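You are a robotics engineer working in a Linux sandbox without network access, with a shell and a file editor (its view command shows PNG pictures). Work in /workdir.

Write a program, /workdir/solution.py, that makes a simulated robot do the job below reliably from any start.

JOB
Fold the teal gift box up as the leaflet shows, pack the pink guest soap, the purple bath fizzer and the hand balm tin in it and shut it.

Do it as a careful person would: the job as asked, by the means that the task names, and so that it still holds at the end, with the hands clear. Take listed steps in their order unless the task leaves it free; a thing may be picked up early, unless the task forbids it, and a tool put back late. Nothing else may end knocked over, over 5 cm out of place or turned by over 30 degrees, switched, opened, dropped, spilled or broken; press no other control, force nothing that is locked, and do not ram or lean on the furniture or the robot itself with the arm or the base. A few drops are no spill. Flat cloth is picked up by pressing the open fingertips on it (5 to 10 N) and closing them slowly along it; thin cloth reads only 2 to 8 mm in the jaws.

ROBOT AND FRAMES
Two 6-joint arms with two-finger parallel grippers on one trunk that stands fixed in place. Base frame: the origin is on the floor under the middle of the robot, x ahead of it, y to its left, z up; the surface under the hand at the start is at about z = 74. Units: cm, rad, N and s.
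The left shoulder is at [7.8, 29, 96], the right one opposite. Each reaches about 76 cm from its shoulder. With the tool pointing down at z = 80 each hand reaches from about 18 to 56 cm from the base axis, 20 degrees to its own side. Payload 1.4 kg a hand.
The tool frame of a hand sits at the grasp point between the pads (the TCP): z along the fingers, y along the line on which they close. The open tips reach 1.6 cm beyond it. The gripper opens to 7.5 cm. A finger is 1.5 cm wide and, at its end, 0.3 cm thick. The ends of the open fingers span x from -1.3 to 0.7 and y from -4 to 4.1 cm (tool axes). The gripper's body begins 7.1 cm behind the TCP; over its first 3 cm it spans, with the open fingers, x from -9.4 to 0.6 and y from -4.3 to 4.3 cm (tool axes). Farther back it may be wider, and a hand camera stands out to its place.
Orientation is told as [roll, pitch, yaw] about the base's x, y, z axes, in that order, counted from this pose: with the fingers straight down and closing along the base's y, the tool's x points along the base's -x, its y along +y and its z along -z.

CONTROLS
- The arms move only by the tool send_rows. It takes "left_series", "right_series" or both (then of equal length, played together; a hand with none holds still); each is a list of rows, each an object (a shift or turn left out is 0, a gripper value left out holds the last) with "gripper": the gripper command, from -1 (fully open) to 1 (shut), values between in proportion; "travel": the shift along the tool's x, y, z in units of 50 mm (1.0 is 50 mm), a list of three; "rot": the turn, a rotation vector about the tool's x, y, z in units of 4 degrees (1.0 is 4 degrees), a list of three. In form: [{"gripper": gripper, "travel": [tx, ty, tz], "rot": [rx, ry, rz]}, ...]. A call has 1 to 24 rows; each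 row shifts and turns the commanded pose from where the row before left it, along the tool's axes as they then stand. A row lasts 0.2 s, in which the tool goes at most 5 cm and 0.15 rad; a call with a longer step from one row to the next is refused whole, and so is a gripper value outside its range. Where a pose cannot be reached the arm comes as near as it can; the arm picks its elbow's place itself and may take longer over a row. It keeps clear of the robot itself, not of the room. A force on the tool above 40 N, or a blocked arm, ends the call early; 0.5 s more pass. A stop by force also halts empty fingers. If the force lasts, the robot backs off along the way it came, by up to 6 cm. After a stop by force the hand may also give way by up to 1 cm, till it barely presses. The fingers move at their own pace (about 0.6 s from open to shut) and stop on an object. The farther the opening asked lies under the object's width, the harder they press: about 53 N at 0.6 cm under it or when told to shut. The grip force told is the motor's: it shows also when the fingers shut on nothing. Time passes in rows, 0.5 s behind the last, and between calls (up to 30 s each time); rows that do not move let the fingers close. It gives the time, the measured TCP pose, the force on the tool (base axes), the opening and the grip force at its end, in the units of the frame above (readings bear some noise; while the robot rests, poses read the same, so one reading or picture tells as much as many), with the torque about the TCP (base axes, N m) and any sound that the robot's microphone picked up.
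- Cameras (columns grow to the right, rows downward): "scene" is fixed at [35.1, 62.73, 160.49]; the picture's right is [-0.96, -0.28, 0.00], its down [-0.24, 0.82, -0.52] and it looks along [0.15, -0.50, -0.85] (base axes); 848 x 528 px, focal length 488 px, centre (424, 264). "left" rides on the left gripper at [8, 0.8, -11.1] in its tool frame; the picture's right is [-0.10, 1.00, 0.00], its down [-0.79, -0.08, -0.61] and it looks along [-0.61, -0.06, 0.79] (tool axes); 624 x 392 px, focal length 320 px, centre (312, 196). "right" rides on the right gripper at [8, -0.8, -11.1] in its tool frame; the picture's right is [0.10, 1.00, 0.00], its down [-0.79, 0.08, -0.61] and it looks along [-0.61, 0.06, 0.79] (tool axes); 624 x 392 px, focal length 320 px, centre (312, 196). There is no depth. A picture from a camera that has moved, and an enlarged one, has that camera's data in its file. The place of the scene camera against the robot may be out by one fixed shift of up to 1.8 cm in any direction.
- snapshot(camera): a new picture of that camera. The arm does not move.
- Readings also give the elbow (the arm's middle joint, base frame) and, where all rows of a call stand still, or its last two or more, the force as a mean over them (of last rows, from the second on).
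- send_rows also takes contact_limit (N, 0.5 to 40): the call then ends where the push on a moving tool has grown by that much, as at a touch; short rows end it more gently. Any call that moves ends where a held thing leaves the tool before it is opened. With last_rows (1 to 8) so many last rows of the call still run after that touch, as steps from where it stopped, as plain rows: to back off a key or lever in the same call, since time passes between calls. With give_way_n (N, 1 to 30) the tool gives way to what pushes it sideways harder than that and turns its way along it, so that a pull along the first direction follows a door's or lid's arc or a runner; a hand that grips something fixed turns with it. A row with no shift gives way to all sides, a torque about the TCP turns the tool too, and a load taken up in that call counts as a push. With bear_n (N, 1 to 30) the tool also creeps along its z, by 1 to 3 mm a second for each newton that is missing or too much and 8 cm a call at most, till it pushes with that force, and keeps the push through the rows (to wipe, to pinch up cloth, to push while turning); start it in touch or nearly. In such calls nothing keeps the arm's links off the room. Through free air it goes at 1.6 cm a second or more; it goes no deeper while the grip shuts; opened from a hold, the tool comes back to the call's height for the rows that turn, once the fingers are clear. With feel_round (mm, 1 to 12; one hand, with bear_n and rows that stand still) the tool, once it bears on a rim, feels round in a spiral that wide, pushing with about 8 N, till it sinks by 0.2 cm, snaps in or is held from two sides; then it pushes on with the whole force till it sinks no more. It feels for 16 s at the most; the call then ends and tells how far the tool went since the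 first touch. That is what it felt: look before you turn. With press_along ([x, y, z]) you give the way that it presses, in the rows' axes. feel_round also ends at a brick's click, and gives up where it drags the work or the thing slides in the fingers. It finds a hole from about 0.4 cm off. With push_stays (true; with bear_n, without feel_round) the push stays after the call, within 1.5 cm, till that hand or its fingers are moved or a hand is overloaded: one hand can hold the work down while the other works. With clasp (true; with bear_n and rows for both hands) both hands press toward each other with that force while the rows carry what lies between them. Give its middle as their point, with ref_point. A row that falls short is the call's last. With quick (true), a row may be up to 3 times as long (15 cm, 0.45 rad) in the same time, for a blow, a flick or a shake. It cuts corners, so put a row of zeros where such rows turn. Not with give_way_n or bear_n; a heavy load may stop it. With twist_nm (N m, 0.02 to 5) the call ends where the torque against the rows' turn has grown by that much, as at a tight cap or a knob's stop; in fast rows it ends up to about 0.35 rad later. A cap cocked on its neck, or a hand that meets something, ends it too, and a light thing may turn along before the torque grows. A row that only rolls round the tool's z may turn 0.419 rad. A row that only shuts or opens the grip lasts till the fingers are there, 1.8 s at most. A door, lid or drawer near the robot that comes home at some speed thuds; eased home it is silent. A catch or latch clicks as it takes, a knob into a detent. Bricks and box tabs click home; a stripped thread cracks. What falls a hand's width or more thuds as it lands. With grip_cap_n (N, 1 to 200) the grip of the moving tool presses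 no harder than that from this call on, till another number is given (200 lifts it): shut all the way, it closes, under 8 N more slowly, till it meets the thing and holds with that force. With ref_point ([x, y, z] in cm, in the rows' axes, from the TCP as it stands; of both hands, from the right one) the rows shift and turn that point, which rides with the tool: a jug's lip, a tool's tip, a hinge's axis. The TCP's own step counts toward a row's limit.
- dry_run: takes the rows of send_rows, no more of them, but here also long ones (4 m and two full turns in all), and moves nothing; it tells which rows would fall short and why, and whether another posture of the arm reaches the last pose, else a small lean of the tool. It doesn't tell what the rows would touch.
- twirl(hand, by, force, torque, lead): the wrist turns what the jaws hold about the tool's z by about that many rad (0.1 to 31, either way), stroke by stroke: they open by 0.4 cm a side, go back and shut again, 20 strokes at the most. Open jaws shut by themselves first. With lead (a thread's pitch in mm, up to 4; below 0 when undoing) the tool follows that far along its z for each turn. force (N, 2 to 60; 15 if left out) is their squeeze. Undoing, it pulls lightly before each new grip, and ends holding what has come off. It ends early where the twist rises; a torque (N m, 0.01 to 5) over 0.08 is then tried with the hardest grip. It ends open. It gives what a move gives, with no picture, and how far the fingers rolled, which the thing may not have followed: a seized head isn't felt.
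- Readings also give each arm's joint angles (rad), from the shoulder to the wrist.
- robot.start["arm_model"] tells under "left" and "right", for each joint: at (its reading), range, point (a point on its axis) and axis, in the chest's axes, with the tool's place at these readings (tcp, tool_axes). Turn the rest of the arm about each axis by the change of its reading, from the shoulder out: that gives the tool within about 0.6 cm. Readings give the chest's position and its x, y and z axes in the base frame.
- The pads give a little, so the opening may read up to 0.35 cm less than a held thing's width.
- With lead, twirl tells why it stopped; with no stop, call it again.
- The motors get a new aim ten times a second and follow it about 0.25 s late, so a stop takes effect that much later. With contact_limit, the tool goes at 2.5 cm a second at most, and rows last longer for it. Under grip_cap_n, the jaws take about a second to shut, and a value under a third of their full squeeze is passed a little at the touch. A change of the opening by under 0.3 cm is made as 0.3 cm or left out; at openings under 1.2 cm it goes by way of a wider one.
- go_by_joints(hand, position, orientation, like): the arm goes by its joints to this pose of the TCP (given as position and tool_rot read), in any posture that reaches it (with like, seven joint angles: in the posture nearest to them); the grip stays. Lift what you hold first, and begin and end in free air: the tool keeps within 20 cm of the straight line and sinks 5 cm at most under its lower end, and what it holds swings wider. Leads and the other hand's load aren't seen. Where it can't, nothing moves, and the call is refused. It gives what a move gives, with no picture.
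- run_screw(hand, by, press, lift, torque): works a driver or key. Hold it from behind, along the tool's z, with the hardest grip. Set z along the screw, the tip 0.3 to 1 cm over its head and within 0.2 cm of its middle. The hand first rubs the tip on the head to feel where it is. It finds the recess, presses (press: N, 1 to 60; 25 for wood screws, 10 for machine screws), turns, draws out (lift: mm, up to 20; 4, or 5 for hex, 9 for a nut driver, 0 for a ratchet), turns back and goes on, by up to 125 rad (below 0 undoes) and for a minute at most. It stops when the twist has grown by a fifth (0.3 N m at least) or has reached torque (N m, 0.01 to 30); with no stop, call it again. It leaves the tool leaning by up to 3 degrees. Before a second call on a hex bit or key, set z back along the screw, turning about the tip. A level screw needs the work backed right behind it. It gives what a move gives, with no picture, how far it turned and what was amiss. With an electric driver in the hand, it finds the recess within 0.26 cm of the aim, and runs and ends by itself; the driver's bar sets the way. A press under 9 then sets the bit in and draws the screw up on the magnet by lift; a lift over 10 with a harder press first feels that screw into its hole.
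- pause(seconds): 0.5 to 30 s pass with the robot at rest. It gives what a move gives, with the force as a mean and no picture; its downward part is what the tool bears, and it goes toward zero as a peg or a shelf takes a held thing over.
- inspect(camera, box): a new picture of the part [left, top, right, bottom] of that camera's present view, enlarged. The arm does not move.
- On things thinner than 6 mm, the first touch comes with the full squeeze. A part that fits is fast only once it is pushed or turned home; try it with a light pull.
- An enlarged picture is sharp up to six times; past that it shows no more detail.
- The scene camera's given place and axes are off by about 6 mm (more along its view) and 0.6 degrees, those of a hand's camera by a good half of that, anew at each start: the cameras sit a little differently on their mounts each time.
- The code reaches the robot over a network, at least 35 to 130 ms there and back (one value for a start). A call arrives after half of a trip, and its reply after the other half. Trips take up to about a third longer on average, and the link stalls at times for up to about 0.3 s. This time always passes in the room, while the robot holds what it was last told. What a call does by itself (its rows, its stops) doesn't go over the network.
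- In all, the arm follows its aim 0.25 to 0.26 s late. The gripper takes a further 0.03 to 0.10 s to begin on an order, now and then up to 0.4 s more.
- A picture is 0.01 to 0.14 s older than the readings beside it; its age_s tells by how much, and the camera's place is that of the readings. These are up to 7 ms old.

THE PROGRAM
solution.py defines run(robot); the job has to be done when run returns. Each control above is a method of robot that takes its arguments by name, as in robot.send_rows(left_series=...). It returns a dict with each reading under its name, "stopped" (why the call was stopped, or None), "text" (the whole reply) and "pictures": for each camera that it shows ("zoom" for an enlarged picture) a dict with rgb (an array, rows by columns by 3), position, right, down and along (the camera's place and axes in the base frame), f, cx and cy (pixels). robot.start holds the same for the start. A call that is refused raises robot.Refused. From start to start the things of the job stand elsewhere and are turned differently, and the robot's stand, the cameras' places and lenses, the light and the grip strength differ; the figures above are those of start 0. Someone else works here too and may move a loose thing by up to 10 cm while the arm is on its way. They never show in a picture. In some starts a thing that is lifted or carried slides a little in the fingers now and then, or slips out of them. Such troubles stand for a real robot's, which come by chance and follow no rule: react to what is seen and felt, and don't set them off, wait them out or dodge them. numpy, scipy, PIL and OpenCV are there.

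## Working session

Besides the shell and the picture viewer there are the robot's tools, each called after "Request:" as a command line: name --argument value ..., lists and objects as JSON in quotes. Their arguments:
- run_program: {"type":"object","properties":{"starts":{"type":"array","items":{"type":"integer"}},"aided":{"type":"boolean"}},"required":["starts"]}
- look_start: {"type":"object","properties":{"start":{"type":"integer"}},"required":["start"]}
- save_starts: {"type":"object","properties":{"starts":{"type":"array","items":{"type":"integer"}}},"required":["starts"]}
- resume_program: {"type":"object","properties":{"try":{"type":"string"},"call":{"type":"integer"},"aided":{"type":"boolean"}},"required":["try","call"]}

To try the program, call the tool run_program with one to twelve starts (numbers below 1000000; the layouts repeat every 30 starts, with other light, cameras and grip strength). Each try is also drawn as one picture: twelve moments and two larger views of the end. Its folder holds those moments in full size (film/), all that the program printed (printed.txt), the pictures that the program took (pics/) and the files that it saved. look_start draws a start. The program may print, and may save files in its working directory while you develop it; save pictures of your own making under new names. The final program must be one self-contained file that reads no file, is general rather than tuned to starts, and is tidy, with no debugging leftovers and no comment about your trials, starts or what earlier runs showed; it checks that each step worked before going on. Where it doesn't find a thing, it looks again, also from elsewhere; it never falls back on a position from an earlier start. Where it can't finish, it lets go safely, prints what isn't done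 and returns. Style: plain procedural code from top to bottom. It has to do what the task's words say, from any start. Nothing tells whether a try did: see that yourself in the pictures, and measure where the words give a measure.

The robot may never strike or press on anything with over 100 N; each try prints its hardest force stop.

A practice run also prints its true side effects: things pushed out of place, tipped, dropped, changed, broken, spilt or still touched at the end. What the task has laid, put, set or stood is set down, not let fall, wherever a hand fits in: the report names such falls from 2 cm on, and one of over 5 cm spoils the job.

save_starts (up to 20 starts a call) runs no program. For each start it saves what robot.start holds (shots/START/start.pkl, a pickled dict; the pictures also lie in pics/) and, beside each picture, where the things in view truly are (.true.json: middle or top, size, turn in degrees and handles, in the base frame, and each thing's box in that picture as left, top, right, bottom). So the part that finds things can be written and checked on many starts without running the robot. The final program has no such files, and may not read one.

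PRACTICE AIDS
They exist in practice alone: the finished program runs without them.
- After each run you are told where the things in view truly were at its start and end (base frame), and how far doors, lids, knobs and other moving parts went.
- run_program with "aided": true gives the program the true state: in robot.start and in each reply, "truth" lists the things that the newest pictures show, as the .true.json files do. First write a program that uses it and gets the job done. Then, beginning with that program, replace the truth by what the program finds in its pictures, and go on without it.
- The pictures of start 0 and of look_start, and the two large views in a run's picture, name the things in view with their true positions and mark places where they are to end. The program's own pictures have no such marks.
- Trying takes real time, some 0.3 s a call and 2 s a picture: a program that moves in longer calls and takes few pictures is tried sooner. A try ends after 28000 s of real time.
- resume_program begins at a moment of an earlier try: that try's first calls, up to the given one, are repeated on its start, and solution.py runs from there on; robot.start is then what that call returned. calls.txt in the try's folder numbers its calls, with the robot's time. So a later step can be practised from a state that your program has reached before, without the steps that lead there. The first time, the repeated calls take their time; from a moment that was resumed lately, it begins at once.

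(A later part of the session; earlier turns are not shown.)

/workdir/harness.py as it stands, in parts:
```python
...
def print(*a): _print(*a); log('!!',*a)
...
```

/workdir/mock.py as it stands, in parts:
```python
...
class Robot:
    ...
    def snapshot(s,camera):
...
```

```bash
cd /workdir && sed -n 1295,1791p solution.py
```

```text
def way(rig, hand, point, rot, push=NO_PUSH, width=None, tip=None):
    """A waypoint from the fingertip's place, the tool's axes and the force in the box frame."""
    return rig["box"] @ tool_at(point, rot, rig["tip"][hand] if tip is None else tip), rig["box"][:3, :3] @ push, width


def tip_now(rig, hand):
    return apply(inv(rig["box"]) @ actual(rig, hand), rig["tip"][hand])


def spoke(out, angle):
    """Direction of a panel that has turned up from the direction `out`, and the direction in which it turns on."""
    c, s = heading(angle)[:2]
    return out * c + UP * s, UP * c - out * s


def leaning_out(rig, hand, point, rot, tip):
    """The tool's axes in the box frame, leant away from the shoulder as far as it takes to reach the point."""
    away = bearing(apply(rig["box"], point)[:2] - SHOULDER[hand]) - yaw_of(rig["box"])
    for lean in range(0, 28, 3):
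        if reaches(rig, hand, rig["box"] @ tool_at(point, swing(rot, lean, away), tip)):
            return swing(rot, lean, away)
    return rot


def hold_down(rig, hand, at, rot, force):
    """Presses a point of the blank onto the table with the shut fingertips."""
    point = np.array([*at, 0.3])
    name = next(name for name, panel in PANELS.items() if inside(point[None, :2], panel["outline"]))
    rig["tip"][hand] = low_corner(rot)
    rot = leaning_out(rig, hand, point, rot, rig["tip"][hand])
    transit(rig, {hand: way(rig, hand, apply(panel_poses(rig["folds"])[name], point) + 1.5 * UP, rot, width=0),
                  other(hand): lookout(rig, other(hand), 28, HOME[other(hand)][1] - 14 * SIDE[hand])})
    glide(rig, {hand: [way(rig, hand, point + 0.4 * UP, rot), way(rig, hand, point, rot), way(rig, hand, point, rot, -force * UP)]}, 0.8)
    if abs(tip_now(rig, hand)[2] - 0.3) > 1.2:
        raise RuntimeError("the card isn't held down")


def arc(rig, hand, centre, out, radius, rot, angles, forces):
    """Waypoints on which a fingertip pushes a panel round its crease."""
    path = []
    for t in np.linspace(0, 1, int(abs(angles[1] - angles[0]) / 12) + 2)[1:]:
        along, onward = spoke(out, np.interp(t, (0, 1), angles))
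        path.append(way(rig, hand, centre + along * radius - onward * THICK / 2, rot, onward * np.interp(t, (0, 1), forces)))
    return path


def catch_edge(rig, hand, edge, out, rot, width, push):
    """Sets the inside of one open finger against an edge of the card. Gives the fingertip's place."""
    rig["tip"][hand] = low_corner(rot, width / 2 * np.sign(rot[:, 1] @ out))
    flat = edge[2] < 1.4
    start = edge + 1.8 * out - (edge[2] + 0.17 if flat else 0.9) * UP
    transit(rig, {hand: way(rig, hand, start + 1.8 * UP, rot, width=width)})
    if not flat:
        glide(rig, {hand: [way(rig, hand, start, rot), way(rig, hand, start - 1.8 * out, rot)]}, 1)
        return tip_now(rig, hand)
    glide(rig, {hand: [way(rig, hand, start, rot), way(rig, hand, start, rot, -3 * UP)]}, 0.46)
    down = tip_now(rig, hand)
    past = np.r_[(edge - 1.2 * out)[:2], down[2]]
    weight = -2.5 * UP * (on_table(rig, apply(rig["box"], edge)) > 0)
    glide(rig, {hand: [way(rig, hand, down, rot, weight - 2 * out), way(rig, hand, past, rot, weight - 2.5 * out)]}, 0.8)
    for share, force in ((0.6, 3), (0.4, 3), (0, 2.8), (-0.4, 2.5), (-0.8, 2.5), (0.6, push)):
        if force == push or (down - tip_now(rig, hand)) @ out < 1.1:          # a tip that sticks to the table is eased
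            glide(rig, {hand: [way(rig, hand, (*tip_now(rig, hand)[:2], down[2]), rot, share * weight - force * out)]}, 0.8)
    if abs((tip_now(rig, hand) - edge) @ out) > 1.2:
        raise RuntimeError("the finger missed the card's edge")
    return tip_now(rig, hand)


def raise_panel(rig, hand, name, crease, length, rot, width, push, radius):
    """Takes a panel by its free edge and turns it up. Gives a point of its crease, its direction when flat, and the tool's axes."""
    out, begin = cross(PANELS[name]["axis"], UP) * -1, max(rig["folds"][name], 0)
    centre = np.array([*crease, THICK / 2])
    side = np.sign(rot[:, 1] @ out)
    rot = leaning_out(rig, hand, centre + (length + 1.8) * out, rot, low_corner(rot, width / 2 * side))
    if begin < 20:
        centre, begin = catch_edge(rig, hand, centre + length * out, out, rot, width, push) - length * out, 0
    else:
        catch_edge(rig, hand, centre + length * spoke(out, min(begin, 80))[0], out, rot, width, push)
    path = []
    for angle in (5, 10, 15, 20, 20, 30, 35, 35, 50, 60, 70, 80):
        along, onward = spoke(out, angle)
        late = np.clip((angle - 35) / 45, 0, 1)
        opening = width + late * (2.5 - width)
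        force = onward * push / 5 * min(0.3 + angle / 4, 4.5 - late) - along * push * np.clip((60 - angle) / 40, 0, 1)
        tip = low_corner(rot, opening / 2 * side)
        if angle >= min(begin, 80):
            path.append(way(rig, hand, centre + along * (length + late * (radius - length)), rot, force, opening, tip))
    glide(rig, {hand: path}, 0.6)
    rig["tip"][hand] = tip
    return np.r_[centre[:2], 0.2], out, rot


def tip_angle(rig, hand, centre, out):
    """How far the fingertip has come round a crease."""
    offset = tip_now(rig, hand) - centre
    return 90 - bearing((offset[2], offset @ out))


def push_over(rig, hand, centre, out, radius, rot, goal):
    """Pushes a raised panel on round its crease in short steps, each from where the fingertip has got to."""
    angle, push = tip_angle(rig, hand, centre, out), 0
    for _ in range(16):
        before, angle = angle, tip_angle(rig, hand, centre, out)
        force = felt(rig, hand) @ rig["box"][:3, :3] @ spoke(out, angle)[1]
        if angle > goal - 5 or force > 9:
            return
        along, onward = spoke(out, min(angle + 65 / radius, goal + 3))
        push = 2.5 if angle > before + 30 else max(force, 2.5, (push + 1) * (angle < before + 4))
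        glide(rig, {hand: [way(rig, hand, centre + radius * along, rot, push * onward)]}, 1.5)


def pinch_pose(folds, name, point, into, camera):
    """Tool pose in the box frame that has a panel between its fingers. `point`, the fingers' direction
    `into` and the side that the camera is on are given on the flat blank."""
    z = heading(into)
    x = cross(UP, z) * np.sign(cross(UP, z)[:2] @ camera)
    return panel_poses(folds)[name] @ pose(np.stack([x, cross(z, x), z], axis=1), (*point, THICK / 2))


def pinch(rig, hand, T, force):
    rig["tip"][hand] = TIP
    transit(rig, {hand: plain(backed(T, 4), 4.5)})
    glide(rig, {hand: [plain(T)]}, 1.5)
    if not 0.1 < grip(rig, hand, 0, grip_cap_n=force) < 0.7:
        raise RuntimeError("the card isn't in the fingers")


def pinch_side(rig, hand, side, v, lean):
    """Takes a side wall. Gives the tool's pose in the box frame."""
    name = "side" + "+-"[side < 0]
    held = pinch_pose({**rig["folds"], name: 89}, name, (14.4 * side, v), 90 + side * (90 + lean * SIDE[hand]), (0, SIDE[hand]))
    pinch(rig, hand, rig["box"] @ held, 25)
    return held


def drag_once(rig, goal):
    y = (rig["box"][1, 3], goal[1, 3])
    hand = "left" if sum(y) > 0 else "right"
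    make_room(rig, hand, min(y) if hand == "left" else max(y))
    held = pinch_side(rig, hand, -1, 2, 34 if rig["folds"]["back"] > 8 else 20)
    try:
        glide(rig, {hand: [plain(blend(rig["box"], goal, t) @ held) for t in np.linspace(0, 1, 5)]}, 1.2)
    finally:
        now = actual(rig, hand) @ inv(held)
        rig["box"] = flat_pose(*now[:2, 3], yaw_of(now))
    let_go(rig, hand)


def drag_box(rig, goal):
    """Draws the box by its near side wall till it is at its place."""
    for _ in range(4):
        if misplacement(rig["box"], goal) < 0.8:
            return
        carry_out(rig, "moving the box", lambda: drag_once(rig, goal), {})
    raise RuntimeError("the box didn't come to its place")


def break_crease(rig, name, holder, at, rot, side):
    """Holds a panel down and tips the rest of the box up, so that the panel's edge stays a little off the table."""
    hand = other(holder)
    hold_down(rig, holder, at, rot, 16)
    held = pinch_side(rig, hand, side, *((2, 46) if name == "flap" else (5, 40)))
    angles = np.r_[np.linspace(0, 37, 5), 37, 37, np.linspace(37, 0, 5)]
    glide(rig, {hand: [(rig["box"] @ hinge(name, -a) @ held, 0.8 * UP * (k < 7), None) for k, a in enumerate(angles)]})
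    let_go(rig, hand)


# ---------------------------------------------------------------- the leaflet's steps

def tip_blank(rig, side):
    """Holds one side wall down and lifts the blank's other edge, which starts that wall's crease."""
    hand = "left" if side < 0 else "right"
    out, face = heading(90 + 90 * side), 180 + 90 * side
    hold_down(rig, other(hand), (11.5 * side, 1.5 - side / 2), aim(face + 180, 20, face), 12)
    edge, rot = np.array([-14.9 * side, 1.5 - 3.5 * side, THICK / 2]), swing(aim(face, 30, face + 180), 8, 90 - 90 * side)
    rot = leaning_out(rig, hand, edge + 1.8 * out, rot, low_corner(rot, 3.75 * np.sign(rot[:, 1] @ out)))
    centre = catch_edge(rig, hand, edge, out, rot, 7.5, 4.5) - 24.55 * out
    path = []
    for angle, lift in ((1, 0.5), (5, 0.8), (15, 1.2), (30, 1.2), (30, 1.2), (30, 1.2), (15, 0.6), (4, 0)):
        along, onward = spoke(out, angle)
        path.append(way(rig, hand, centre + 24.55 * along, rot, lift * onward - 4.5 * along))
    glide(rig, {hand: path}, 1.1)
    glide(rig, {hand: [way(rig, hand, tip_now(rig, hand) + 1.5 * out, rot)]}, 1)


def fold_side(rig, side):
    """Turns a side wall up and presses it far over, so that it springs back to upright."""
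    if side < 0:
        hand, rot, width = "right", swing(aim(270, 30, 90), 15, 0), 4
        hold_down(rig, "left", (3, 2), swing(aim(90, 35, 270), 20, 180), 20)
    else:
        hand, rot, width = "left", swing(aim(90, 25, 270), 10, 180), 7
        hold_down(rig, "right", (-2, 1), swing(aim(270, 20, 90), 30, 0), 20)
    centre, out, rot = raise_panel(rig, hand, "side" + "+-"[side < 0], (9.65 * side, 3 * side), 5.25, rot, width, 5, 4.1)
    push_over(rig, hand, centre, out, 4.2, rot, 130)
    for force, rows in ((12, 1), (17, 1), (21, 1), (25, 1), (25, 5)):
        along, onward = spoke(out, min(tip_angle(rig, hand, centre, out) + 5, 163))
        glide(rig, {hand: [way(rig, hand, centre + 4.3 * along, rot, force * unit(onward - 0.3 * UP))] * rows}, 0.8)
    glide(rig, {hand: arc(rig, hand, centre, out, 4.3, rot, (150, 140), (3, 3))
                + arc(rig, hand, centre, out, 4.3, rot, (140, 75), (2, 0))}, 1)


def fold_ear(rig, side, end):
    """Twists an ear far inward, so that it springs back to square."""
    hand, wall = "left" if end > 0 else "right", "side" + "+-"[side < 0]
    name = ("back" if end > 0 else "front") + " ear" + wall[-1]

    def held(angle, wall_angle=88):
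        point, into = ((14.85, 12.1 * end), 180 + 6 * end) if side > 0 else ((-14.4, 10.9 * end), 0)
        return rig["box"] @ pinch_pose({wall: wall_angle, name: angle}, name, point, into, (0, end * side))

    hold_down(rig, other(hand), (3, -16.7 * end), aim(180 + 90 * end, 35, 180 - 90 * end), 12)
    now = held(rig["folds"][name], rig["folds"][wall])
    for begin in rig["folds"][name] + np.arange(0, 80, 4):
        if best_joints(rig, hand, backed(pose(held(begin)[:3, :3], now[:3, 3]), 2))[1] < 0.3:
            break
    pinch(rig, hand, pose(held(begin)[:3, :3], now[:3, 3]), 20)
    glide(rig, {hand: [plain(held(a)) for a in np.r_[np.arange(begin, 160, 14), 160, 160, np.linspace(160, 90, 6)]]}, 1.5)
    let_go(rig, hand, 2.5)


def raise_front(rig):
    """Pushes the inner wall up and over, which takes the front wall and its top along. The right hand stays on it, open."""
    hand, folds, rot = "right", rig["folds"], swing(aim(180, 25, 90), 8, 0)

    def on_inner(front, v, gap, moment=0):
        T = panel_poses({**folds, "front": front})["inner"]
        point = apply(T, (1.5 - front / 23, v, -gap))
        lever = max(3, (PANELS["front"]["crease"] - point) @ T[:3, 1])
        return way(rig, hand, (*point[:2], max(point[2], 0.6)), rot, T[:3, 2] * moment / lever + T[:3, 1] * moment / 14, 0)

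    rig["tip"][hand] = TIP
    begin = folds["front"]
    start = on_inner(begin, -22 if begin < 25 else -18.5, 3)
    transit(rig, {hand: plain(raised(start[0], 2), 0)})
    glide(rig, {hand: [start, on_inner(begin, -17.4, 1.5)]
                + [on_inner(a, np.interp(a, (50, 84), (-17.4, -16.2)), 0, 22) for a in np.linspace(min(begin + 8, 80), 84, 8)]}, 1)
    top, up, rot = np.array([-2, -8.15, 5.43]), tip_now(rig, hand), aim(180, 14, 0)
    radius, begin = np.linalg.norm((up - top)[1:]), bearing((top[1] - up[1], up[2] - top[2])) % 360
    push = 3 * spoke(heading(270), begin)[1]
    glide(rig, {hand: [way(rig, hand, up, rot, push), way(rig, hand, up, rot, push, 7.5, low_corner(rot, 3.8))]}, 0.6)
    rig["tip"][hand] = low_corner(rot, 4)
    radius = np.clip(radius, 2, 4)
    glide(rig, {hand: arc(rig, hand, top, heading(270), radius, rot, (min(begin, 165), 175), (22 / radius, 34 / radius))}, 1)


def straddle_front(rig):
    """Raises a front wall that has sprung back with its top bent: one finger behind it, the other over the inner wall."""
    hand, tilted, level = "right", swing(aim(180, 20, 90), 8, 0), aim(180, 14, 0)
    path = [way(rig, hand, (-2.4, v, z), rot, np.array([0, push, -press]), width, low_corner(rot, -width / 2))
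            for v, z, rot, push, press, width in ((-13.5, 6, tilted, 0, 0, 7.5), (-13, 3, tilted, 0, 0, 7.5), (-11, 3, tilted, 0, 0, 7.5),
                                                  (-8.3, 4.4, tilted, 5.5, 0, 7.5), (-8.3, 4.4, tilted, 5.5, 0, 3.7),
                                                  (-8.3, 4.4, level, 5.5, 3, 3.7), (-8.3, 3.4, level, 1.5, 6, 3.7))]
    rig["tip"][hand] = low_corner(tilted, -3.75)
    transit(rig, {hand: path[0]})
    glide(rig, {hand: path[1:]}, 0.7)


def roll_front(rig):
    """Raises the front wall, rolls its top over the ears and pinches the inner wall against it."""
    hand, rot = "right", aim(180, 14, 0)
    curled = rig["folds"]["front"] > 25 and rig["folds"]["top"] + rig["folds"]["inner"] > 85
    hold_down(rig, "left", (2, 2), aim(90, 40, 270), 22)
    (straddle_front if curled else raise_front)(rig)
    retreat(rig, "left", 12)
    for angle, force in ((5, 11), (30, 12), (50, 12), (65, 10), (72, 5), (72, 0))[2 * curled:]:
        v, z = (3.5 + angle / 90) * heading(-angle)[:2] + (-7.3, 5.5)
        width = v + 8.3 + np.interp(angle, (0, 72), (1, 0))
        rig["tip"][hand] = low_corner(rot, width / 2)
        try:
            glide(rig, {hand: [way(rig, hand, (-2.4, v, z), rot, -force * UP, width)]}, 0.5, grip_cap_n=55)
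        except RuntimeError:                  # the card gives way between the jaws
            stay(rig)
    down = tip_now(rig, hand)
    rig["tip"][hand] = low_corner(rot)
    glide(rig, {hand: [way(rig, hand, (down[0], -7.8, down[2]), rot, width=0)] * 3})


def press_top(rig, v, force):
    """Presses on the top of the double wall, with the fingertips set askew so that one of them meets it."""
    hand, rot = "right", aim(240, 5, 0)
    rig["tip"][hand] = TIP
    transit(rig, {hand: way(rig, hand, (0, v, 7), rot, width=2), "left": lookout(rig, "left", 26, 28)})
    glide(rig, {hand: [way(rig, hand, (0, v, 5.6), rot, -share * force * UP) for share in (0, 1, 1, 1, 1)]}, 0.8)
    glide(rig, {hand: [way(rig, hand, (0, v, 5.6), rot), way(rig, hand, (0, v, 9), rot)]}, 1.5)


def fold_front(rig):
    """Makes the double wall and, holding it lightly, pushes down on it till the inner wall's tabs click."""
    hand, rot = "right", aim(180, 14, 0)
    if rig["folds"]["front"] < 78:
        rig["clicks"] = 0
        roll_front(rig)
    else:
        rig["tip"][hand] = low_corner(rot)
        transit(rig, {hand: way(rig, hand, (0, -7.8, 7), rot, width=5)})
        glide(rig, {hand: [way(rig, hand, (0, -7.8, 2), rot)]}, 1.2)
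    if not 0.7 < grip(rig, hand, 0, grip_cap_n=55) < 1.3:
        raise RuntimeError("the inner wall didn't come down")
    at = tip_now(rig, hand)[:2]
    for force, squeeze in ((6, 7), (12, 7), (16, 7), (20, 7), (24, 7), (28, 7), (28, 5)):
        glide(rig, {hand: [way(rig, hand, (*at, tip_now(rig, hand)[2]), rot, -force * UP)] * 3}, 0.8, grip_cap_n=squeeze)
        if rig["clicks"] >= 2:
            break
    glide(rig, {hand: [plain(actual(rig, hand))]})
    let_go(rig, hand)
    press_top(rig, at[1], np.clip(force + 4, 25, 28))
    if rig["clicks"] < 2:
        raise RuntimeError("the tabs didn't click")


def fold_back(rig):
    """Holds the lid down and tips the tray up against the back wall; the tray then stays hanging."""
    hand, rot, path = "right", aim(180, 30, 90), []
    hold_down(rig, "left", (0, 16), aim(90, 35, 270), 20)
    rig["tip"][hand] = TIP
    for angle, lift, push, radius in [(0, 0, 0, 19), (0, 0, 0, 16.9), (0, 0.5, 5, 16.9), (0, 0.5, 5, 16.9)] + [
            (a, 1.7, 5, 16.9) for a in (5, 15, 30, 45, 60, 75, 92, 92, 92)] + [(70, 0.5, 3, 16.9), (50, 0, 2, 16.9), (48, 0, 0, 19)]:
        along, onward = spoke(heading(270), angle + 11.6)
        path.append(way(rig, hand, PANELS["back"]["crease"] + radius * along, rot, lift * onward - push * along, 0))
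    transit(rig, {hand: path[0]})
    glide(rig, {hand: path[1:]}, 1.3)
    retreat(rig, hand, 5)


def fold_lid_panel(rig, name):
    """Bends a wing or the flap of the lid. The flap keeps some spring, which later holds the lid shut."""
    hand, side = "left", -PANELS[name]["axis"][1]
    crease, rot = (((9.2 * side, 24.2), swing(aim(90, 36, 270), 12 if side > 0 else -7, 180)) if side else
                   ((3, 28.8), swing(aim(180, 25, 270), 8, 0)))
    hold_down(rig, "right", (2 if side < 0 else -1, 19), aim(180, 32, 90), 22)
    centre, out, rot = raise_panel(rig, hand, name, crease, 4.4, rot, 7, 5.5 if side else 6.5, 3.1)
    push_over(rig, hand, centre, out, 3.3, rot, 152 if side else 125)
    if side:
        glide(rig, {hand: [way(rig, hand, centre - 3 * out + 0.4 * UP, rot, -force * UP) for force in [4] + [10] * 16 + [3]]}, 1)
    glide(rig, {hand: arc(rig, hand, centre, out, 3.2, rot, (165, 82) if side else (125, 55), (2, 0))}, 1)


def set_tray_down(rig):
    """Rocks the hanging tray back onto its floor, which lifts the lid."""
    hand = "right"
    held = pinch_side(rig, hand, -1, 2, 35)
    glide(rig, {hand: [plain(rig["box"] @ hinge("back", a) @ held) for a in np.linspace(0, rig["folds"]["back"], 5)]}, 2)
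    let_go(rig, hand)


def raise_lid(rig):
    """The left hand brings the lid over, while the right stops the tray: one finger on the table, one at the front wall."""
    left, brace, back = aim(180, 45, 270), aim(180, 55, 90), heading(90)
    upper, stop = TIP + (0, 2.3 * np.sign(brace[2, 1]), 0), np.array([0, -10.6, 0])
    rig["tip"] = {"left": TIP, "right": upper * (1, -1, 1)}
    begin, bend = rig["folds"]["back"], rig["folds"]["lid"]

    def behind(angle, gap, moment):
        T = panel_poses({"back": angle, "lid": bend})["lid"]
        point = apply(T, (0, np.interp(angle + bend, (55, 88, 100), (26.4, 20.2, 15.5)), -gap))
        return way(rig, "left", point, left, T[:3, 2] * moment / max(4.5, (point - PANELS["back"]["crease"]) @ T[:3, 1]), 0)

    start = behind(begin, min(4, begin / 7), 0)
    transit(rig, {"left": plain(pose(None, 6 * rig["box"][:3, 1] + UP) @ start[0], 0),
                  "right": way(rig, "right", stop + (0, -2, 2), brace, width=4)})
    glide(rig, {"left": [start], "right": [way(rig, "right", stop + 0.6 * UP, brace), way(rig, "right", stop, brace),
                                           way(rig, "right", stop, brace, back - 12 * UP)]}, 1.3)
    glide(rig, {"left": [behind(angle, 0, 24) for angle in np.linspace(begin, 88, 12)]}, 1.5)
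    push_over(rig, "left", LID_CREASE, back, 6.2, left, 151)
    front, before = apply(inv(rig["box"]) @ actual(rig, "right"), upper)[1], tip_now(rig, "left")[1]
    glide(rig, {"right": [way(rig, "right", stop, brace)] + [way(rig, "right", stop + (0, -2, 2), brace)] * 4}, 1.5)
    rig["box"] = rig["box"] @ pose(None, np.clip(front + 8.3 + tip_now(rig, "left")[1] - before, -2.5, 1) * back)


def shut_lid(rig):
    """The right hand bends the flap in behind the front wall, and the left presses the lid home."""
    left, right, back = aim(180, 45, 270), aim(180, 25, 90), heading(90)
    raise_lid(rig)
    radius = np.clip(np.linalg.norm((tip_now(rig, "left") - LID_CREASE)[1:]), 5, 6.5)

    def on_lid(angle, force, outward=0.0):
        along, onward = spoke(back, 90 + angle)
        return way(rig, "left", LID_CREASE + radius * along - 0.45 * onward, left, force * onward + outward * along)

    def on_flap(angle, bend, force, below):
        edge = LID_CREASE + 15.3 * spoke(back, 90 + angle)[0] + 4.45 * spoke(back, 90 + angle + bend)[0]
        return way(rig, "right", edge - 0.45 * back - below * UP, right, force * back)

    rig["tip"]["right"] = TIP
    glide(rig, {"right": [way(rig, "right", (0, -14, 6), aim(180, 45, 90), width=0), on_flap(62, 20, 0, 3.5), on_flap(62, 53, 0, 1)]}, 1.5)
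    for angle, bend, force, below in ((62, 75, 3, 1), (62, 95, 4.5, 1), (63, 112, 5, 1), (67, 110, 5, 1),
                                      (72, 108, 5, 0.9), (76, 106, 5, 0), (80, 104, 4.5, -0.7), (82, 102, 4, -1)):
        glide(rig, {"right": [on_flap(angle, bend, force, below)], "left": [on_lid(angle, 4.3 + 0.3 * (angle - 62), 0.3 * force)]}, 0.8)
    glide(rig, {"right": [way(rig, "right", (0, -8, 8), right), way(rig, "right", (0, -12, 9), right)]}, 1.5)
    glide(rig, {"left": [on_lid(85, 10), on_lid(90, 14), on_lid(90, 14)]}, 0.8)
    glide(rig, {"left": [on_lid(90, 0), way(rig, "left", (0, 14, 16), left)]})


# ---------------------------------------------------------------- the job

def station(rig, name):
    """Where the box has to lie for a step, so that both hands reach their parts of it and it stays on the table."""
    if name == "sides":
        return flat_pose(max(41.5, edge_at(rig, 15) + 9), 10, 18)
    x = max(39.5, edge_at(rig, 0) + 8, min(edge_at(rig, 20) + 9.5, 43.5))
    if name == "front":
        return flat_pose(x, -7, np.interp(x - edge_at(rig, 16), (10, 15), (-19, -8)))
    if name == "far wing":
        return flat_pose(x, -7, max(yaw_of(station(rig, "front")), 3 * (x - 39.5) - 17))
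    if name == "lid":
        return flat_pose(x + 0.5, -8, min(6 + 2 * (x - 39.5), 15))
    return flat_pose(max(41.5, edge_at(rig, -8) + 11), -6, 3)


def at_station(rig, name):
    return lambda: drag_box(rig, station(rig, name))


def get_bearings(rig):
    for attempt in range(3):
        try:
            pictures = survey(rig, spot_blank(rig, attempt))
            for x, y in ((40, -30), (26, -24)):
                transit(rig, {"right": lookout(rig, "right", x, y)})
                pictures.append(take(rig, "right"))
            map_table(rig, pictures)
            return
        except RuntimeError as error:
            print(f"Trouble with finding the blank: {error}.")
            stand_clear(rig)
            for hand in HANDS:
                rig["dq"][hand] = rig["mount"][hand] = np.zeros(6)
    raise RuntimeError("the blank wasn't found")


def fold_sides(rig):
    look(rig, {})
    x = max(42, edge_at(rig, 2) + 17.5)
    overhang = x > 48.5                   # the far edge would be out of reach, so the near one is to jut over the table's
    push_blank(rig, station(rig, "sides") if overhang else flat_pose(x, 10, np.interp(x, (42, 47), (18, 24))))
    for side in (1,) if overhang else (-1, 1):
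        carry_out(rig, "starting a side's crease", lambda: tip_blank(rig, side), {})
    for side, s in ((-1, "-"), (1, "+")):
        carry_out(rig, "a side wall", lambda: fold_side(rig, side),
                  {"side" + s: (76, 88, 110), "front ear" + s: (-90, -39, 90), "back ear" + s: (-90, -39, 90)},
                  at_station(rig, "sides") if side > 0 else None)


def fold_ears(rig):
    for side, end, place in ((1, 1, "sides"), (-1, -1, "sides"), (1, -1, "front"), (-1, 1, "front")):
        name = ("back" if end > 0 else "front") + " ear" + "+-"[side < 0]
        carry_out(rig, "an ear", lambda: fold_ear(rig, side, end), {name: (68, 82, 105)}, at_station(rig, place))


def fold_front_wall(rig):
    place = at_station(rig, "front")
    carry_out(rig, "starting the front crease", lambda: break_crease(rig, "front", "right", (1, -11.3), aim(270, 42, 90), -1), {}, place)
    rig["folds"]["front"] = 7
    carry_out(rig, "the front wall", lambda: fold_front(rig), {"front": (78, 90, 102), "top": (0, 88, 180), "inner": (0, 92, 180)}, place)
    rig["folds"].update(dict.fromkeys(("front", "top", "inner", "side+", "side-", "front ear+", "front ear-"), 90))


def fold_lid(rig):
    for name, at, rot, side in (("wing+", (11.2, 24), swing(aim(90, 30, 270), 10, 180), -1),
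                                ("flap", (0, 30.7), aim(90, 34, 270), -1),
                                ("wing-", (-11.2, 24), swing(aim(90, 25, 270), 10, 0), 1)):
        place = at_station(rig, "far wing" if name == "wing+" else "front")
        carry_out(rig, "starting a crease of the lid", lambda: break_crease(rig, name, "left", at, rot, side), {}, place)
        rig["folds"][name] = 8
    carry_out(rig, "the back wall", lambda: fold_back(rig), {"back": (18, 29, 50)}, place)
    carry_out(rig, "a wing", lambda: fold_lid_panel(rig, "wing-"), {"wing-": (88, 96, 130)}, place)
    place = at_station(rig, "lid")
    carry_out(rig, "a wing", lambda: fold_lid_panel(rig, "wing+"), {"wing+": (88, 96, 130)}, place)
    carry_out(rig, "the flap", lambda: fold_lid_panel(rig, "flap"), {"flap": (48, 67, 100)}, place)
    for _ in range(3):
        drag_box(rig, station(rig, "end"))
        if not rig["folds"]["hanging"]:
            return
        carry_out(rig, "setting the tray down", lambda: set_tray_down(rig), {})
    raise RuntimeError("the tray doesn't stay on the table")


def shut(rig):
    rig["folds"].update({"back ear+": 88, "back ear-": 88})
    carry_out(rig, "the lid", lambda: shut_lid(rig), {"back": (80, 89, 100), "lid": (85, 92, 180), "flap": (0, 86, 180)},
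              at_station(rig, "end"))


def run(robot):
    rig = connect(robot)
    stages = [("finding the blank", get_bearings), ("making room", clear_table), ("the side walls", fold_sides),
              ("the ears", fold_ears), ("the front wall", fold_front_wall), ("the lid's creases", fold_lid),
              ("packing", pack), ("shutting the box", shut)]
    for done, (_, stage) in enumerate(stages):
        try:
            stage(rig)
        except (RuntimeError, robot.Refused) as error:
            stand_clear(rig)
            print(f"Stopped, since {error}. Not done: {', '.join(name for name, _ in stages[done:])}.")
            return
    print("The box is folded, packed and shut.")
```

```bash
cd /workdir && cat runs/078_start122/printed.txt; ls runs/078_start122; grep -n -i "stop\|force" runs/078_start122/calls.txt | head; wc -l runs/078_start122/calls.txt; sed -n 1,5p runs/078_start122/calls.txt
```

```text
Trouble with starting a side's crease: stopped in row 6 (left hand): the force on the tool passed its limit at 40 N (the readings are from after the stop); the commanded pose is now the measured one.
The box is folded, packed and shut.
calls.txt
film
film.png
pics
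printed.txt
solution.py
434 runs/078_start122/calls.txt
1 0.1 s snapshot
2 2.5 s send_rows
3 2.5 s snapshot
4 6.5 s send_rows
5 6.6 s snapshot
```

```bash
cd /workdir && cat > /tmp/unused.py <<'EOF'
import ast,re
src=open('solution.py').read()
t=ast.parse(src)
names=[]
for n in t.body:
    if isinstance(n,ast.FunctionDef): names.append(n.name)
    elif isinstance(n,ast.Assign):
        for x in n.targets:
            for y in ast.walk(x):
                if isinstance(y,ast.Name): names.append(y.id)
loads=[y.id for y in ast.walk(t) if isinstance(y,ast.Name) and isinstance(y.ctx,ast.Load)]
print("unused globals",[n for n in names if n not in loads])
for f in ast.walk(t):
    if isinstance(f,ast.FunctionDef):
        st={y.id for y in ast.walk(f) if isinstance(y,ast.Name) and isinstance(y.ctx,ast.Store)}|{a.arg for a in f.args.args}
        ld={y.id for y in ast.walk(f) if isinstance(y,ast.Name) and isinstance(y.ctx,ast.Load)}
        u=[x for x in st-ld if x!='_']
        if u: print(f.name,u)
print(max(len(l) for l in src.splitlines()))
EOF
python3 /tmp/unused.py
```

```text
unused globals ['run']
139
```

```bash
cd /workdir && grep -n -B14 -A4 go_by_joints runs/078_start122/calls.txt | head -40; cat build.py; cat harness.py | head -120
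```

```text
93-93 179.8 s send_rows
94-94 181.8 s send_rows
95-95 185.7 s send_rows
96-96 187.5 s send_rows
97-97 189.1 s send_rows
98-98 190.1 s send_rows
99-99 195.5 s send_rows
100-100 196.5 s send_rows
101-101 197.6 s send_rows
102-102 202.9 s send_rows
103-103 202.9 s snapshot
104-104 203.0 s snapshot
105-105 207.1 s send_rows
106-106 208.7 s send_rows
107:107 209.4 s go_by_joints
108:108 210.2 s go_by_joints
109-109 211.2 s send_rows
110-110 212.6 s send_rows
111-111 216.4 s send_rows
112-112 216.4 s snapshot
--
236-236 504.4 s snapshot
237-237 509.5 s send_rows
238-238 512.1 s send_rows
239-239 515.8 s send_rows
240-240 521.0 s send_rows
241-241 524.2 s send_rows
242-242 526.8 s send_rows
243-243 528.9 s send_rows
244-244 530.7 s send_rows
245-245 532.6 s send_rows
246-246 533.8 s send_rows
247-247 534.8 s send_rows
248-248 535.9 s send_rows
249-249 537.6 s send_rows
250:250 538.4 s go_by_joints
251:251 539.1 s go_by_joints
252-252 540.3 s send_rows
253-253 541.1 s send_rows
254-254 542.5 s send_rows
import sys,glob
parts=[open(f).read() for f in sorted(glob.glob('/workdir/src/*.py'))]
opts=[a for a in sys.argv[1:] if '=' in a]
parts+=['\n'+'\n'.join(opts)+'\n']*bool(opts)+[open(f).read() for f in sys.argv[1:] if '=' not in f]
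open('/workdir/solution.py','w').write(''.join(parts))

# ======== dev harness
import pickle,sys,time,os
np.set_printoptions(precision=1,suppress=True,linewidth=200)
G_=globals(); G_.setdefault('OVERRIDE',0); G_.setdefault('RESUME',None); G_.setdefault('UNTIL',99); G_.setdefault('MAXSTEPS',999)
LOG=open('log.txt','w'); STEPS=open('steps.txt','w'); D={'stage':0,'k':0,'skip':0,'n':0,'old':{},'steps':0}
def fmt(a): return re.sub(r'\[ ','[',re.sub(r' +',' ',' '.join(map(str,a)))).replace(' ]',']')
def vlog(*a): STEPS.write(fmt(a)+'\n'); STEPS.flush()
def log(*a): LOG.write(fmt(a)+'\n'); LOG.flush(); vlog(*a)
_print=print
def print(*a): _print(*a); log('!!',*a)
NAMES={'left side':'side-','right side':'side+','left front ear':'front ear-','right front ear':'front ear+','left back ear':'back ear-','right back ear':'back ear+','front wall':'front','wall top':'top','inner wall':'inner','back wall':'back','lid':'lid','left lid wing':'wing-','right lid wing':'wing+','lid flap':'flap'}
ITEMS={'soap':'pink guest soap','fizzer':'purple bath fizzer','tin':'hand balm tin'}
def sh(n): return n.replace('front ear','fe').replace('back ear','be')
class Count:
    def __init__(s,robot,n=0): s.r=robot; s.n=n; s.start=robot.start; s.Refused=robot.Refused; s.truth={}; s.note(robot.start)
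    def note(s,r):
        for t in r.get('truth',[]): s.truth[t['name']]=t
        for l in r.get('text','').split('\n'):
            if 'heard' in l: log('  SOUND',r.get('time_s'),l[:100])
            if 'short by' in l or 'stopped' in l[:12]: log('  STOP',r.get('time_s'),l[:220])
    def __getattr__(s,k):
        f=getattr(s.r,k)
        def g(**kw):
            s.n+=1; r=f(**kw); s.note(r); return r
        return g
def truth(rig):
    T=rig['robot'].truth
    if 'teal gift box' not in T: return None,None
    b=T['teal gift box']; f={NAMES[t['name'][14:]]:t['now'] for t in T.values() if 'now' in t}; f['hanging']=False
    if b['tilt']>8 and abs(b['tilt']-f.get('back',0))<5: f['hanging']=True
    B=rig.get('W',np.eye(4))@flat_pose(*b['centre'][:2],b['yaw'])
    return B@pose(None,(0,-8.15*(1-np.cos(np.radians(f['hanging']*b['tilt']))),0)),f
def packed(p): return {**{k:v for k,v in p.items() if k not in('rgb','votes','ridge')},'jpg':cv2.imencode('.png',p['rgb'])[1]}
def wrapf(name):
    def deco(g):
        f=G_[name]; G_[name]=lambda *a,**k: g(f,*a,**k)
    return deco
def callers():
    f=sys._getframe(); out=[]
    while f:
        if f.f_code.co_name not in('callers','<lambda>','_','glide'): out.append(f'{f.f_code.co_name}:{f.f_lineno-f.f_code.co_firstlineno}')
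        f=f.f_back
    return '<'.join(out[:2])
@wrapf('glide')
def _(f,rig,paths,*a,**k):
    for h,p in paths.items():
        q=joints(rig,h); worst=(0,None)
        for w in p:
            q,m=solve_joints(rig['arm'][h],w[0],q,limits(rig,h)); worst=max(worst,(m,q),key=lambda x:x[0])
        if worst[0]>.4: log('  MISS',h,round(worst[0],1),np.round(worst[1],2).tolist(),callers())
    try: f(rig,paths,*a,**k)
    finally:
        if 'box' in rig and 'transit' not in callers():
            B=rig['box']; s=f"   {rig['reply']['time_s']:.0f} {callers().split('<')[0]}"
            for h in paths: s+=f" {h[0].upper()}{tip_now(rig,h)} F{B[:3,:3].T@felt(rig,h)}"
            T,A=truth(rig)
            if T is not None:
                E=inv(B)@T; s+=f" box{E[:2,3]} {yaw_of(E):.0f} t{rig['robot'].truth['teal gift box']['tilt']} "+' '.join(f"{sh(n)}={v:.0f}" for n,v in A.items() if abs(v-D['old'].get(n,0))>1.5)
                D['old'].update({n:v for n,v in A.items() if abs(v-D['old'].get(n,0))>1.5})
            vlog(s)
@wrapf('grip')
def _(f,rig,h,w,**k):
    r=f(rig,h,w,**k)
    if w==0: vlog('   grip',h,r)
    return r
@wrapf('take')
def _(f,rig,h):
    p=f(rig,h); D.setdefault('pics',[]).append(p); D['pics']=D['pics'][-2:]; return p
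@wrapf('agreement')
def _(f,*a): D['agree']=f(*a); return D['agree']
@wrapf('look')
def _(f,rig,expected):
    if D['skip']: return
    before=(rig['box'],dict(rig['folds'])); t=time.process_time()
    try: f(rig,expected)
    except RuntimeError as e:
        log('  LOOK FAILED',e)
        if not OVERRIDE: raise
    finally:
        T,A=truth(rig); D['n']+=1
        pickle.dump({'pics':[packed(p) for p in D['pics']],'before':before,'expected':expected,'truth':(T,A),'wood':rig['wood'],'after':(rig['box'],rig['folds'])},open(f"look_{rig['robot'].n:03d}.pkl",'wb'))
    s=f"  look{rig['robot'].n} {rig['box'][:2,3]} {yaw_of(rig['box']):.0f} ag{D['agree']:.2f}"
    if T is None: log(s,*[f"{sh(n)}={rig['folds'][n]:.0f}" for n in expected]); return
    E=inv(T)@rig['box']
    log(s,f"err{E[:2,3]} {yaw_of(E):.1f}",*[f"{sh(n)}={rig['folds'][n]:.0f}/{A.get(n,0):.0f}" for n in A if n in expected or abs(rig['folds'][n]-A[n])>(12 if n!='hanging' else .5)])
    if OVERRIDE:
        if np.linalg.norm(E[:2,3])>1.5 or abs(yaw_of(E))>4: rig['box']=T; log('  OVERRIDE pose')
        for n in A:
            if abs(rig['folds'][n]-A[n])>(6 if n in expected else 15): rig['folds'][n]=A[n]; log('  OVERRIDE',n)
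@wrapf('find_thing')
def _(f,rig,p,name):
    r=f(rig,p,name); t=rig['robot'].truth.get(ITEMS[name])
    pickle.dump({'pic':packed(p),'wood':rig['wood'],'edge':rig['edge'],'box':rig['box'],'off':rig.get('off'),'truth':{n:rig['robot'].truth.get(v) for n,v in ITEMS.items()}},open(f"thing_{rig['robot'].n:03d}.pkl",'wb'))
    e=r and t and np.r_[r[0][:2,3]-apply(rig['W'],t['centre'])[:2],wrap(2*(yaw_of(r[0])-t['yaw']-rig['off'][2]))/2*(name=='soap')]
    (log if 'approach' in callers() or (r and t and np.abs(e/(1,1,5)).max()>1) else vlog)(f"  thing{rig['robot'].n}",name,r and (r[0][:2,3],round(yaw_of(r[0])),int(r[1])),'err',e)
    return r
@wrapf('map_table')
def _(f,rig,pics):
    pickle.dump({'pics':[packed(p) for p in pics],'wood':rig['wood'],'box':rig['box']},open('map.pkl','wb')); f(rig,pics)
    b=rig['robot'].truth.get('teal gift box')
    if b: rig['off']=np.r_[rig['box'][:2,3]-b['centre'][:2],wrap(yaw_of(rig['box'])-b['yaw'])]; rig['W']=rig['box']@inv(flat_pose(*b['centre'][:2],b['yaw']))
    log('box',rig['box'][:2,3],round(yaw_of(rig['box'])),'off',rig.get('off'),'edge',round(edge_at(rig,0),1),round(bearing(rig['edge'][0]),1),'dq',*[np.degrees(rig['dq'][h]) for h in HANDS],'misfit',np.array(D['misfits']).max().round(1),len(D['misfits']),*D['lines'][-2:])
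@wrapf('strongest_line')
def _(f,*a): r=f(*a); D.setdefault('lines',[]).append(np.array(r)); return r
@wrapf('calibrate')
def _(f,*a): r=f(*a); D['misfits']=r[1]; return r
@wrapf('stroke')
def _(f,rig,h,rot,pts,*a): log('  stroke',h,pts[0][:2],pts[-1][:2],'lean',round(np.degrees(np.arccos(-rot[2,2])))); f(rig,h,rot,pts,*a)
@wrapf('push_once')
def _(f,rig,g): f(rig,g); log('  predicted',rig['box'][:2,3],round(yaw_of(rig['box'])))
@wrapf('push_blank')
def _(f,*a):
    if not D['skip']: f(*a)
def save(rig,tag):
    name=f"{D['stage']}.{D['k']}"; pickle.dump(({k:v for k,v in rig.items() if k!='robot'}|{'reply':{k:v for k,v in rig['reply'].items() if k!='pictures'}},rig['robot'].n,rig['robot'].truth),open(f'cp_{name}.pkl','wb'))
    log(f"CP {name} call {rig['robot'].n} t{rig['reply']['time_s']:.0f}",tag)
def load(rig):
    r,n,tr=pickle.load(open(f'/workdir/runs/{RESUME[0]}/cp_{RESUME[1]}.pkl','rb')); rig.update(r); fl=rig['folds'].pop('floor',None); fl is None or rig['folds'].update(hanging=bool(fl>10),back=rig['folds']['back']+fl); rig['robot'].n=n; rig['robot'].truth={**tr,**rig['robot'].truth}
    if G_.get('STAY') and not D['skip']: rig['unsure']=set(HANDS); stay(rig)
```

```bash
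cd /workdir && cp solution.py /tmp/clean_078.py && sed -n 120,200p harness.py && python3 build.py UNTIL=2 harness.py
```

```text
    if G_.get('STAY') and not D['skip']: rig['unsure']=set(HANDS); stay(rig)
@wrapf('carry_out')
def _(f,rig,what,*a,**k):
    if what not in('pushing the blank','moving the box'):
        D['k']+=1
        if D['skip']>D['k']: return
        if D['skip']: D['skip']=0; load(rig)
        D['steps']+=1; save(rig,what)
        if D['steps']>MAXSTEPS: raise SystemExit
    f(rig,what,*a,**k)
for i_,n_ in enumerate(['get_bearings','clear_table','fold_sides','fold_ears','fold_front_wall','fold_lid','pack','shut']):
    @wrapf(n_)
    def _(f,rig,i=i_,n=n_):
        D['stage'],D['k']=i,0
        if RESUME:
            s,k=map(int,RESUME[1].split('.'))
            if i<s: return
            if i==s: D['skip']=k; load(rig)
        if i and not D['skip']: save(rig,n)
        if i>UNTIL: raise SystemExit
        f(rig)
@wrapf('run')
def _(f,robot):
    t=time.time()
    try: f(Count(robot))
    except SystemExit: pass
    log('END wall',round(time.time()-t),'cpu',round(time.process_time()))
```

Request:
run_program --starts '[122]' --aided true

```text
start 122: the program ran to its end; ended at 326 s after 164 calls; force stops 0; side effects: none; picture: runs/079_start122/film.png
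truly, at the start (base frame, cm): teal gift box middle [38.1, 13.1, 74.1], turned -27.0 degrees; pink guest soap middle [52.1, -16.4, 75.2], turned -11.0 degrees; teal gift box inside top [38.2, 13.2, 74.3], turned -27.0 degrees; purple bath fizzer middle [35.2, -14.7, 75.1], turned 91.0 degrees; hand balm tin middle [55.1, -6.9, 75.0], turned -87.0 degrees; teal gift box left side middle [27.2, 18.7, 74.1], turned to 0.0 degrees (shut 90.0, open 0.0); teal gift box left front ear middle [22.3, 9.1, 74.1], turned to -0.0 degrees (shut 90.0, open 0.0); teal gift box front wall middle [33.2, 3.4, 74.1], turned to -0.0 degrees (shut 90.0, open 0.0); teal gift box left back ear middle [32.1, 28.3, 74.1], turned to 0.0 degrees (shut 90.0, open 0.0); teal gift box wall top middle [31.8, 0.8, 74.1], turned to -0.0 degrees (shut 90.0, open 0.0); teal gift box back wall middle [43.1, 22.7, 74.1], turned to -0.0 degrees (shut 90.0, open 0.0); teal gift box inner wall middle [30.5, -1.8, 74.1], turned to -0.0 degrees (shut 90.0, open 0.0); teal gift box right side middle [49.1, 7.5, 74.1], turned to 0.0 degrees (shut 90.0, open 0.0); teal gift box right front ear middle [44.2, -2.1, 74.1], turned to -0.0 degrees (shut 90.0, open 0.0); teal gift box left lid wing middle [37.9, 37.3, 74.1], turned to 0.0 degrees (shut 90.0, open 0.0); teal gift box right back ear middle [54.0, 17.0, 74.1], turned to 0.0 degrees (shut 90.0, open 0.0)
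truly, at the end (base frame, cm): teal gift box middle [42.9, 9.3, 74.2], turned 18.0 degrees; pink guest soap middle [47.4, -37.7, 75.2], turned 0.0 degrees; teal gift box inside top [42.9, 9.5, 74.3], turned 18.0 degrees; purple bath fizzer middle [37.1, -37.6, 75.1], turned 78.0 degrees; hand balm tin middle [56.9, -37.7, 75.0], turned -101.0 degrees; teal gift box left back ear middle [28.8, 15.4, 76.7], turned to -40.9 degrees (shut 90.0, open 0.0); teal gift box left front ear middle [34.8, -3.8, 76.7], turned to -40.9 degrees (shut 90.0, open 0.0); teal gift box left lid wing middle [25.7, 26.4, 74.2], turned to 1.4 degrees (shut 90.0, open 0.0); teal gift box left side middle [33.6, 6.4, 76.8], turned to 88.5 degrees (shut 90.0, open 0.0); teal gift box lid middle [36.5, 29.5, 74.1], turned to -0.0 degrees (shut 90.0, open 0.0); teal gift box back wall middle [39.6, 19.7, 74.2], turned to 0.0 degrees (shut 90.0, open 0.0); teal gift box lid flap middle [33.6, 38.9, 74.2], turned to 0.0 degrees (shut 90.0, open 0.0); teal gift box front wall middle [46.2, -1.0, 74.2], turned to 0.1 degrees (shut 90.0, open 0.0); teal gift box wall top middle [47.1, -3.8, 74.2], turned to -0.0 degrees (shut 90.0, open 0.0); teal gift box inner wall middle [48.0, -6.6, 74.2], turned to -0.0 degrees (shut 90.0, open 0.0); teal gift box right back ear middle [50.9, 22.4, 76.8], turned to -41.4 degrees (shut 90.0, open 0.0)
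truly, parts that move: teal gift box left side turns from 90 (shut) to 0 (open) degrees: 0 at the start, 0 to 161.4 on the way, 88.5 at the end; teal gift box left front ear turns from 90 (shut) to 0 (open) degrees: -0 at the start, -78.9 to -0 on the way, -40.9 at the end; teal gift box front wall turns from 90 (shut) to 0 (open) degrees: -0 at the start, -0 to 0.8 on the way, 0.1 at the end; teal gift box left back ear turns from 90 (shut) to 0 (open) degrees: 0 at the start, -78.9 to 0.1 on the way, -40.9 at the end; teal gift box wall top turns from 90 (shut) to 0 (open) degrees: -0 at the start, -0 to -0 on the way, -0 at the end; teal gift box back wall turns from 90 (shut) to 0 (open) degrees: -0 at the start, -0 to 1.5 on the way, 0 at the end; teal gift box inner wall turns from 90 (shut) to 0 (open) degrees: -0 at the start, -0 to -0 on the way, -0 at the end; teal gift box right side turns from 90 (shut) to 0 (open) degrees: 0 at the start, 0 to 161.6 on the way, 91.2 at the end
```

```bash
cd /workdir && python3 build.py && cmp solution.py /tmp/clean_078.py; sed -n '/CP 2.1/,/CP 2.3/p' runs/079_start122/steps.txt | cut -c1-170; sed -n 100,108p runs/079_start122/calls.txt
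```

```text
CP 2.1 call 90 t174 starting a side's crease
 181 hold_down:8 R[-11.5 1.9 0.3] F[0.2 0.6 -12.2] box[0.1 -0.] -0 t0 
 187 catch_edge:9 L[16.9 5.2 -0.] F[-0. -0.4 -3.2] box[0.1 -0.] -0 t0 
 189 catch_edge:13 L[15. 5.4 -0.] F[-3.6 -0.2 -2.3] box[0.1 -0.] -0 t0 
 190 catch_edge:16 L[15. 5.4 -0.1] F[-4.9 0.1 -0.7] box[0.1 -0.] -0 t0 
 196 tip_blank:12 L[14.8 5.3 1.8] F[-4.4 -0.2 -0.4] box[-0. -0.1] -0 t4 side-=4 side+=2
 197 tip_blank:13 L[16.6 5. 2.] F[-0.3 0. 0.] box[-0. -0.1] -0 t3 wing-=2
 look102 [42.2 7.] 15 ag0.97 err[0. 0.] 0.2
CP 2.2 call 102 t202 starting a side's crease
 209 hold_down:8 L[11.6 1.1 0.2] F[-0.2 -0.5 -11.3] box[-0. -0.] -0 t0 side-=6 side+=-0
 215 catch_edge:9 R[-16.4 -2.1 0.1] F[0.2 1.4 -5.1] box[-0. -0.] -0 t0 
 217 catch_edge:13 R[-15.1 -2.5 0.] F[4.1 1.2 -4.2] box[-0. -0.] -0 t0 
 218 catch_edge:16 R[-15. -2.4 0.1] F[4.7 0.1 -1.9] box[-0. -0.] -0 t0 
 224 tip_blank:12 R[-14.7 -2.8 2.] F[4.9 1.7 -2.4] box[0. -0.1] 1 t3 side-=14 side+=3 wing+=2
 225 tip_blank:13 R[-16.3 -3.2 1.8] F[0.3 0.3 -0.1] box[0. -0.1] 1 t3 side-=10
 look114 [42.5 6.9] 16 ag0.97 err[0.2 0.] 0.9
CP 2.3 call 114 t230 a side wall
100 202.4 s send_rows
101 202.5 s snapshot
102 202.6 s snapshot
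103 206.7 s send_rows
104 208.6 s send_rows
105 213.4 s send_rows
106 215.2 s send_rows
107 216.8 s send_rows
108 217.9 s send_rows
```

```bash
cd /workdir && cat > solution.py <<'EOF'
def run(robot):
    print(robot.start["text"][:1200])
    robot.snapshot(camera="scene")
    robot.snapshot(camera="left")
EOF
```

```text
(no output)
```

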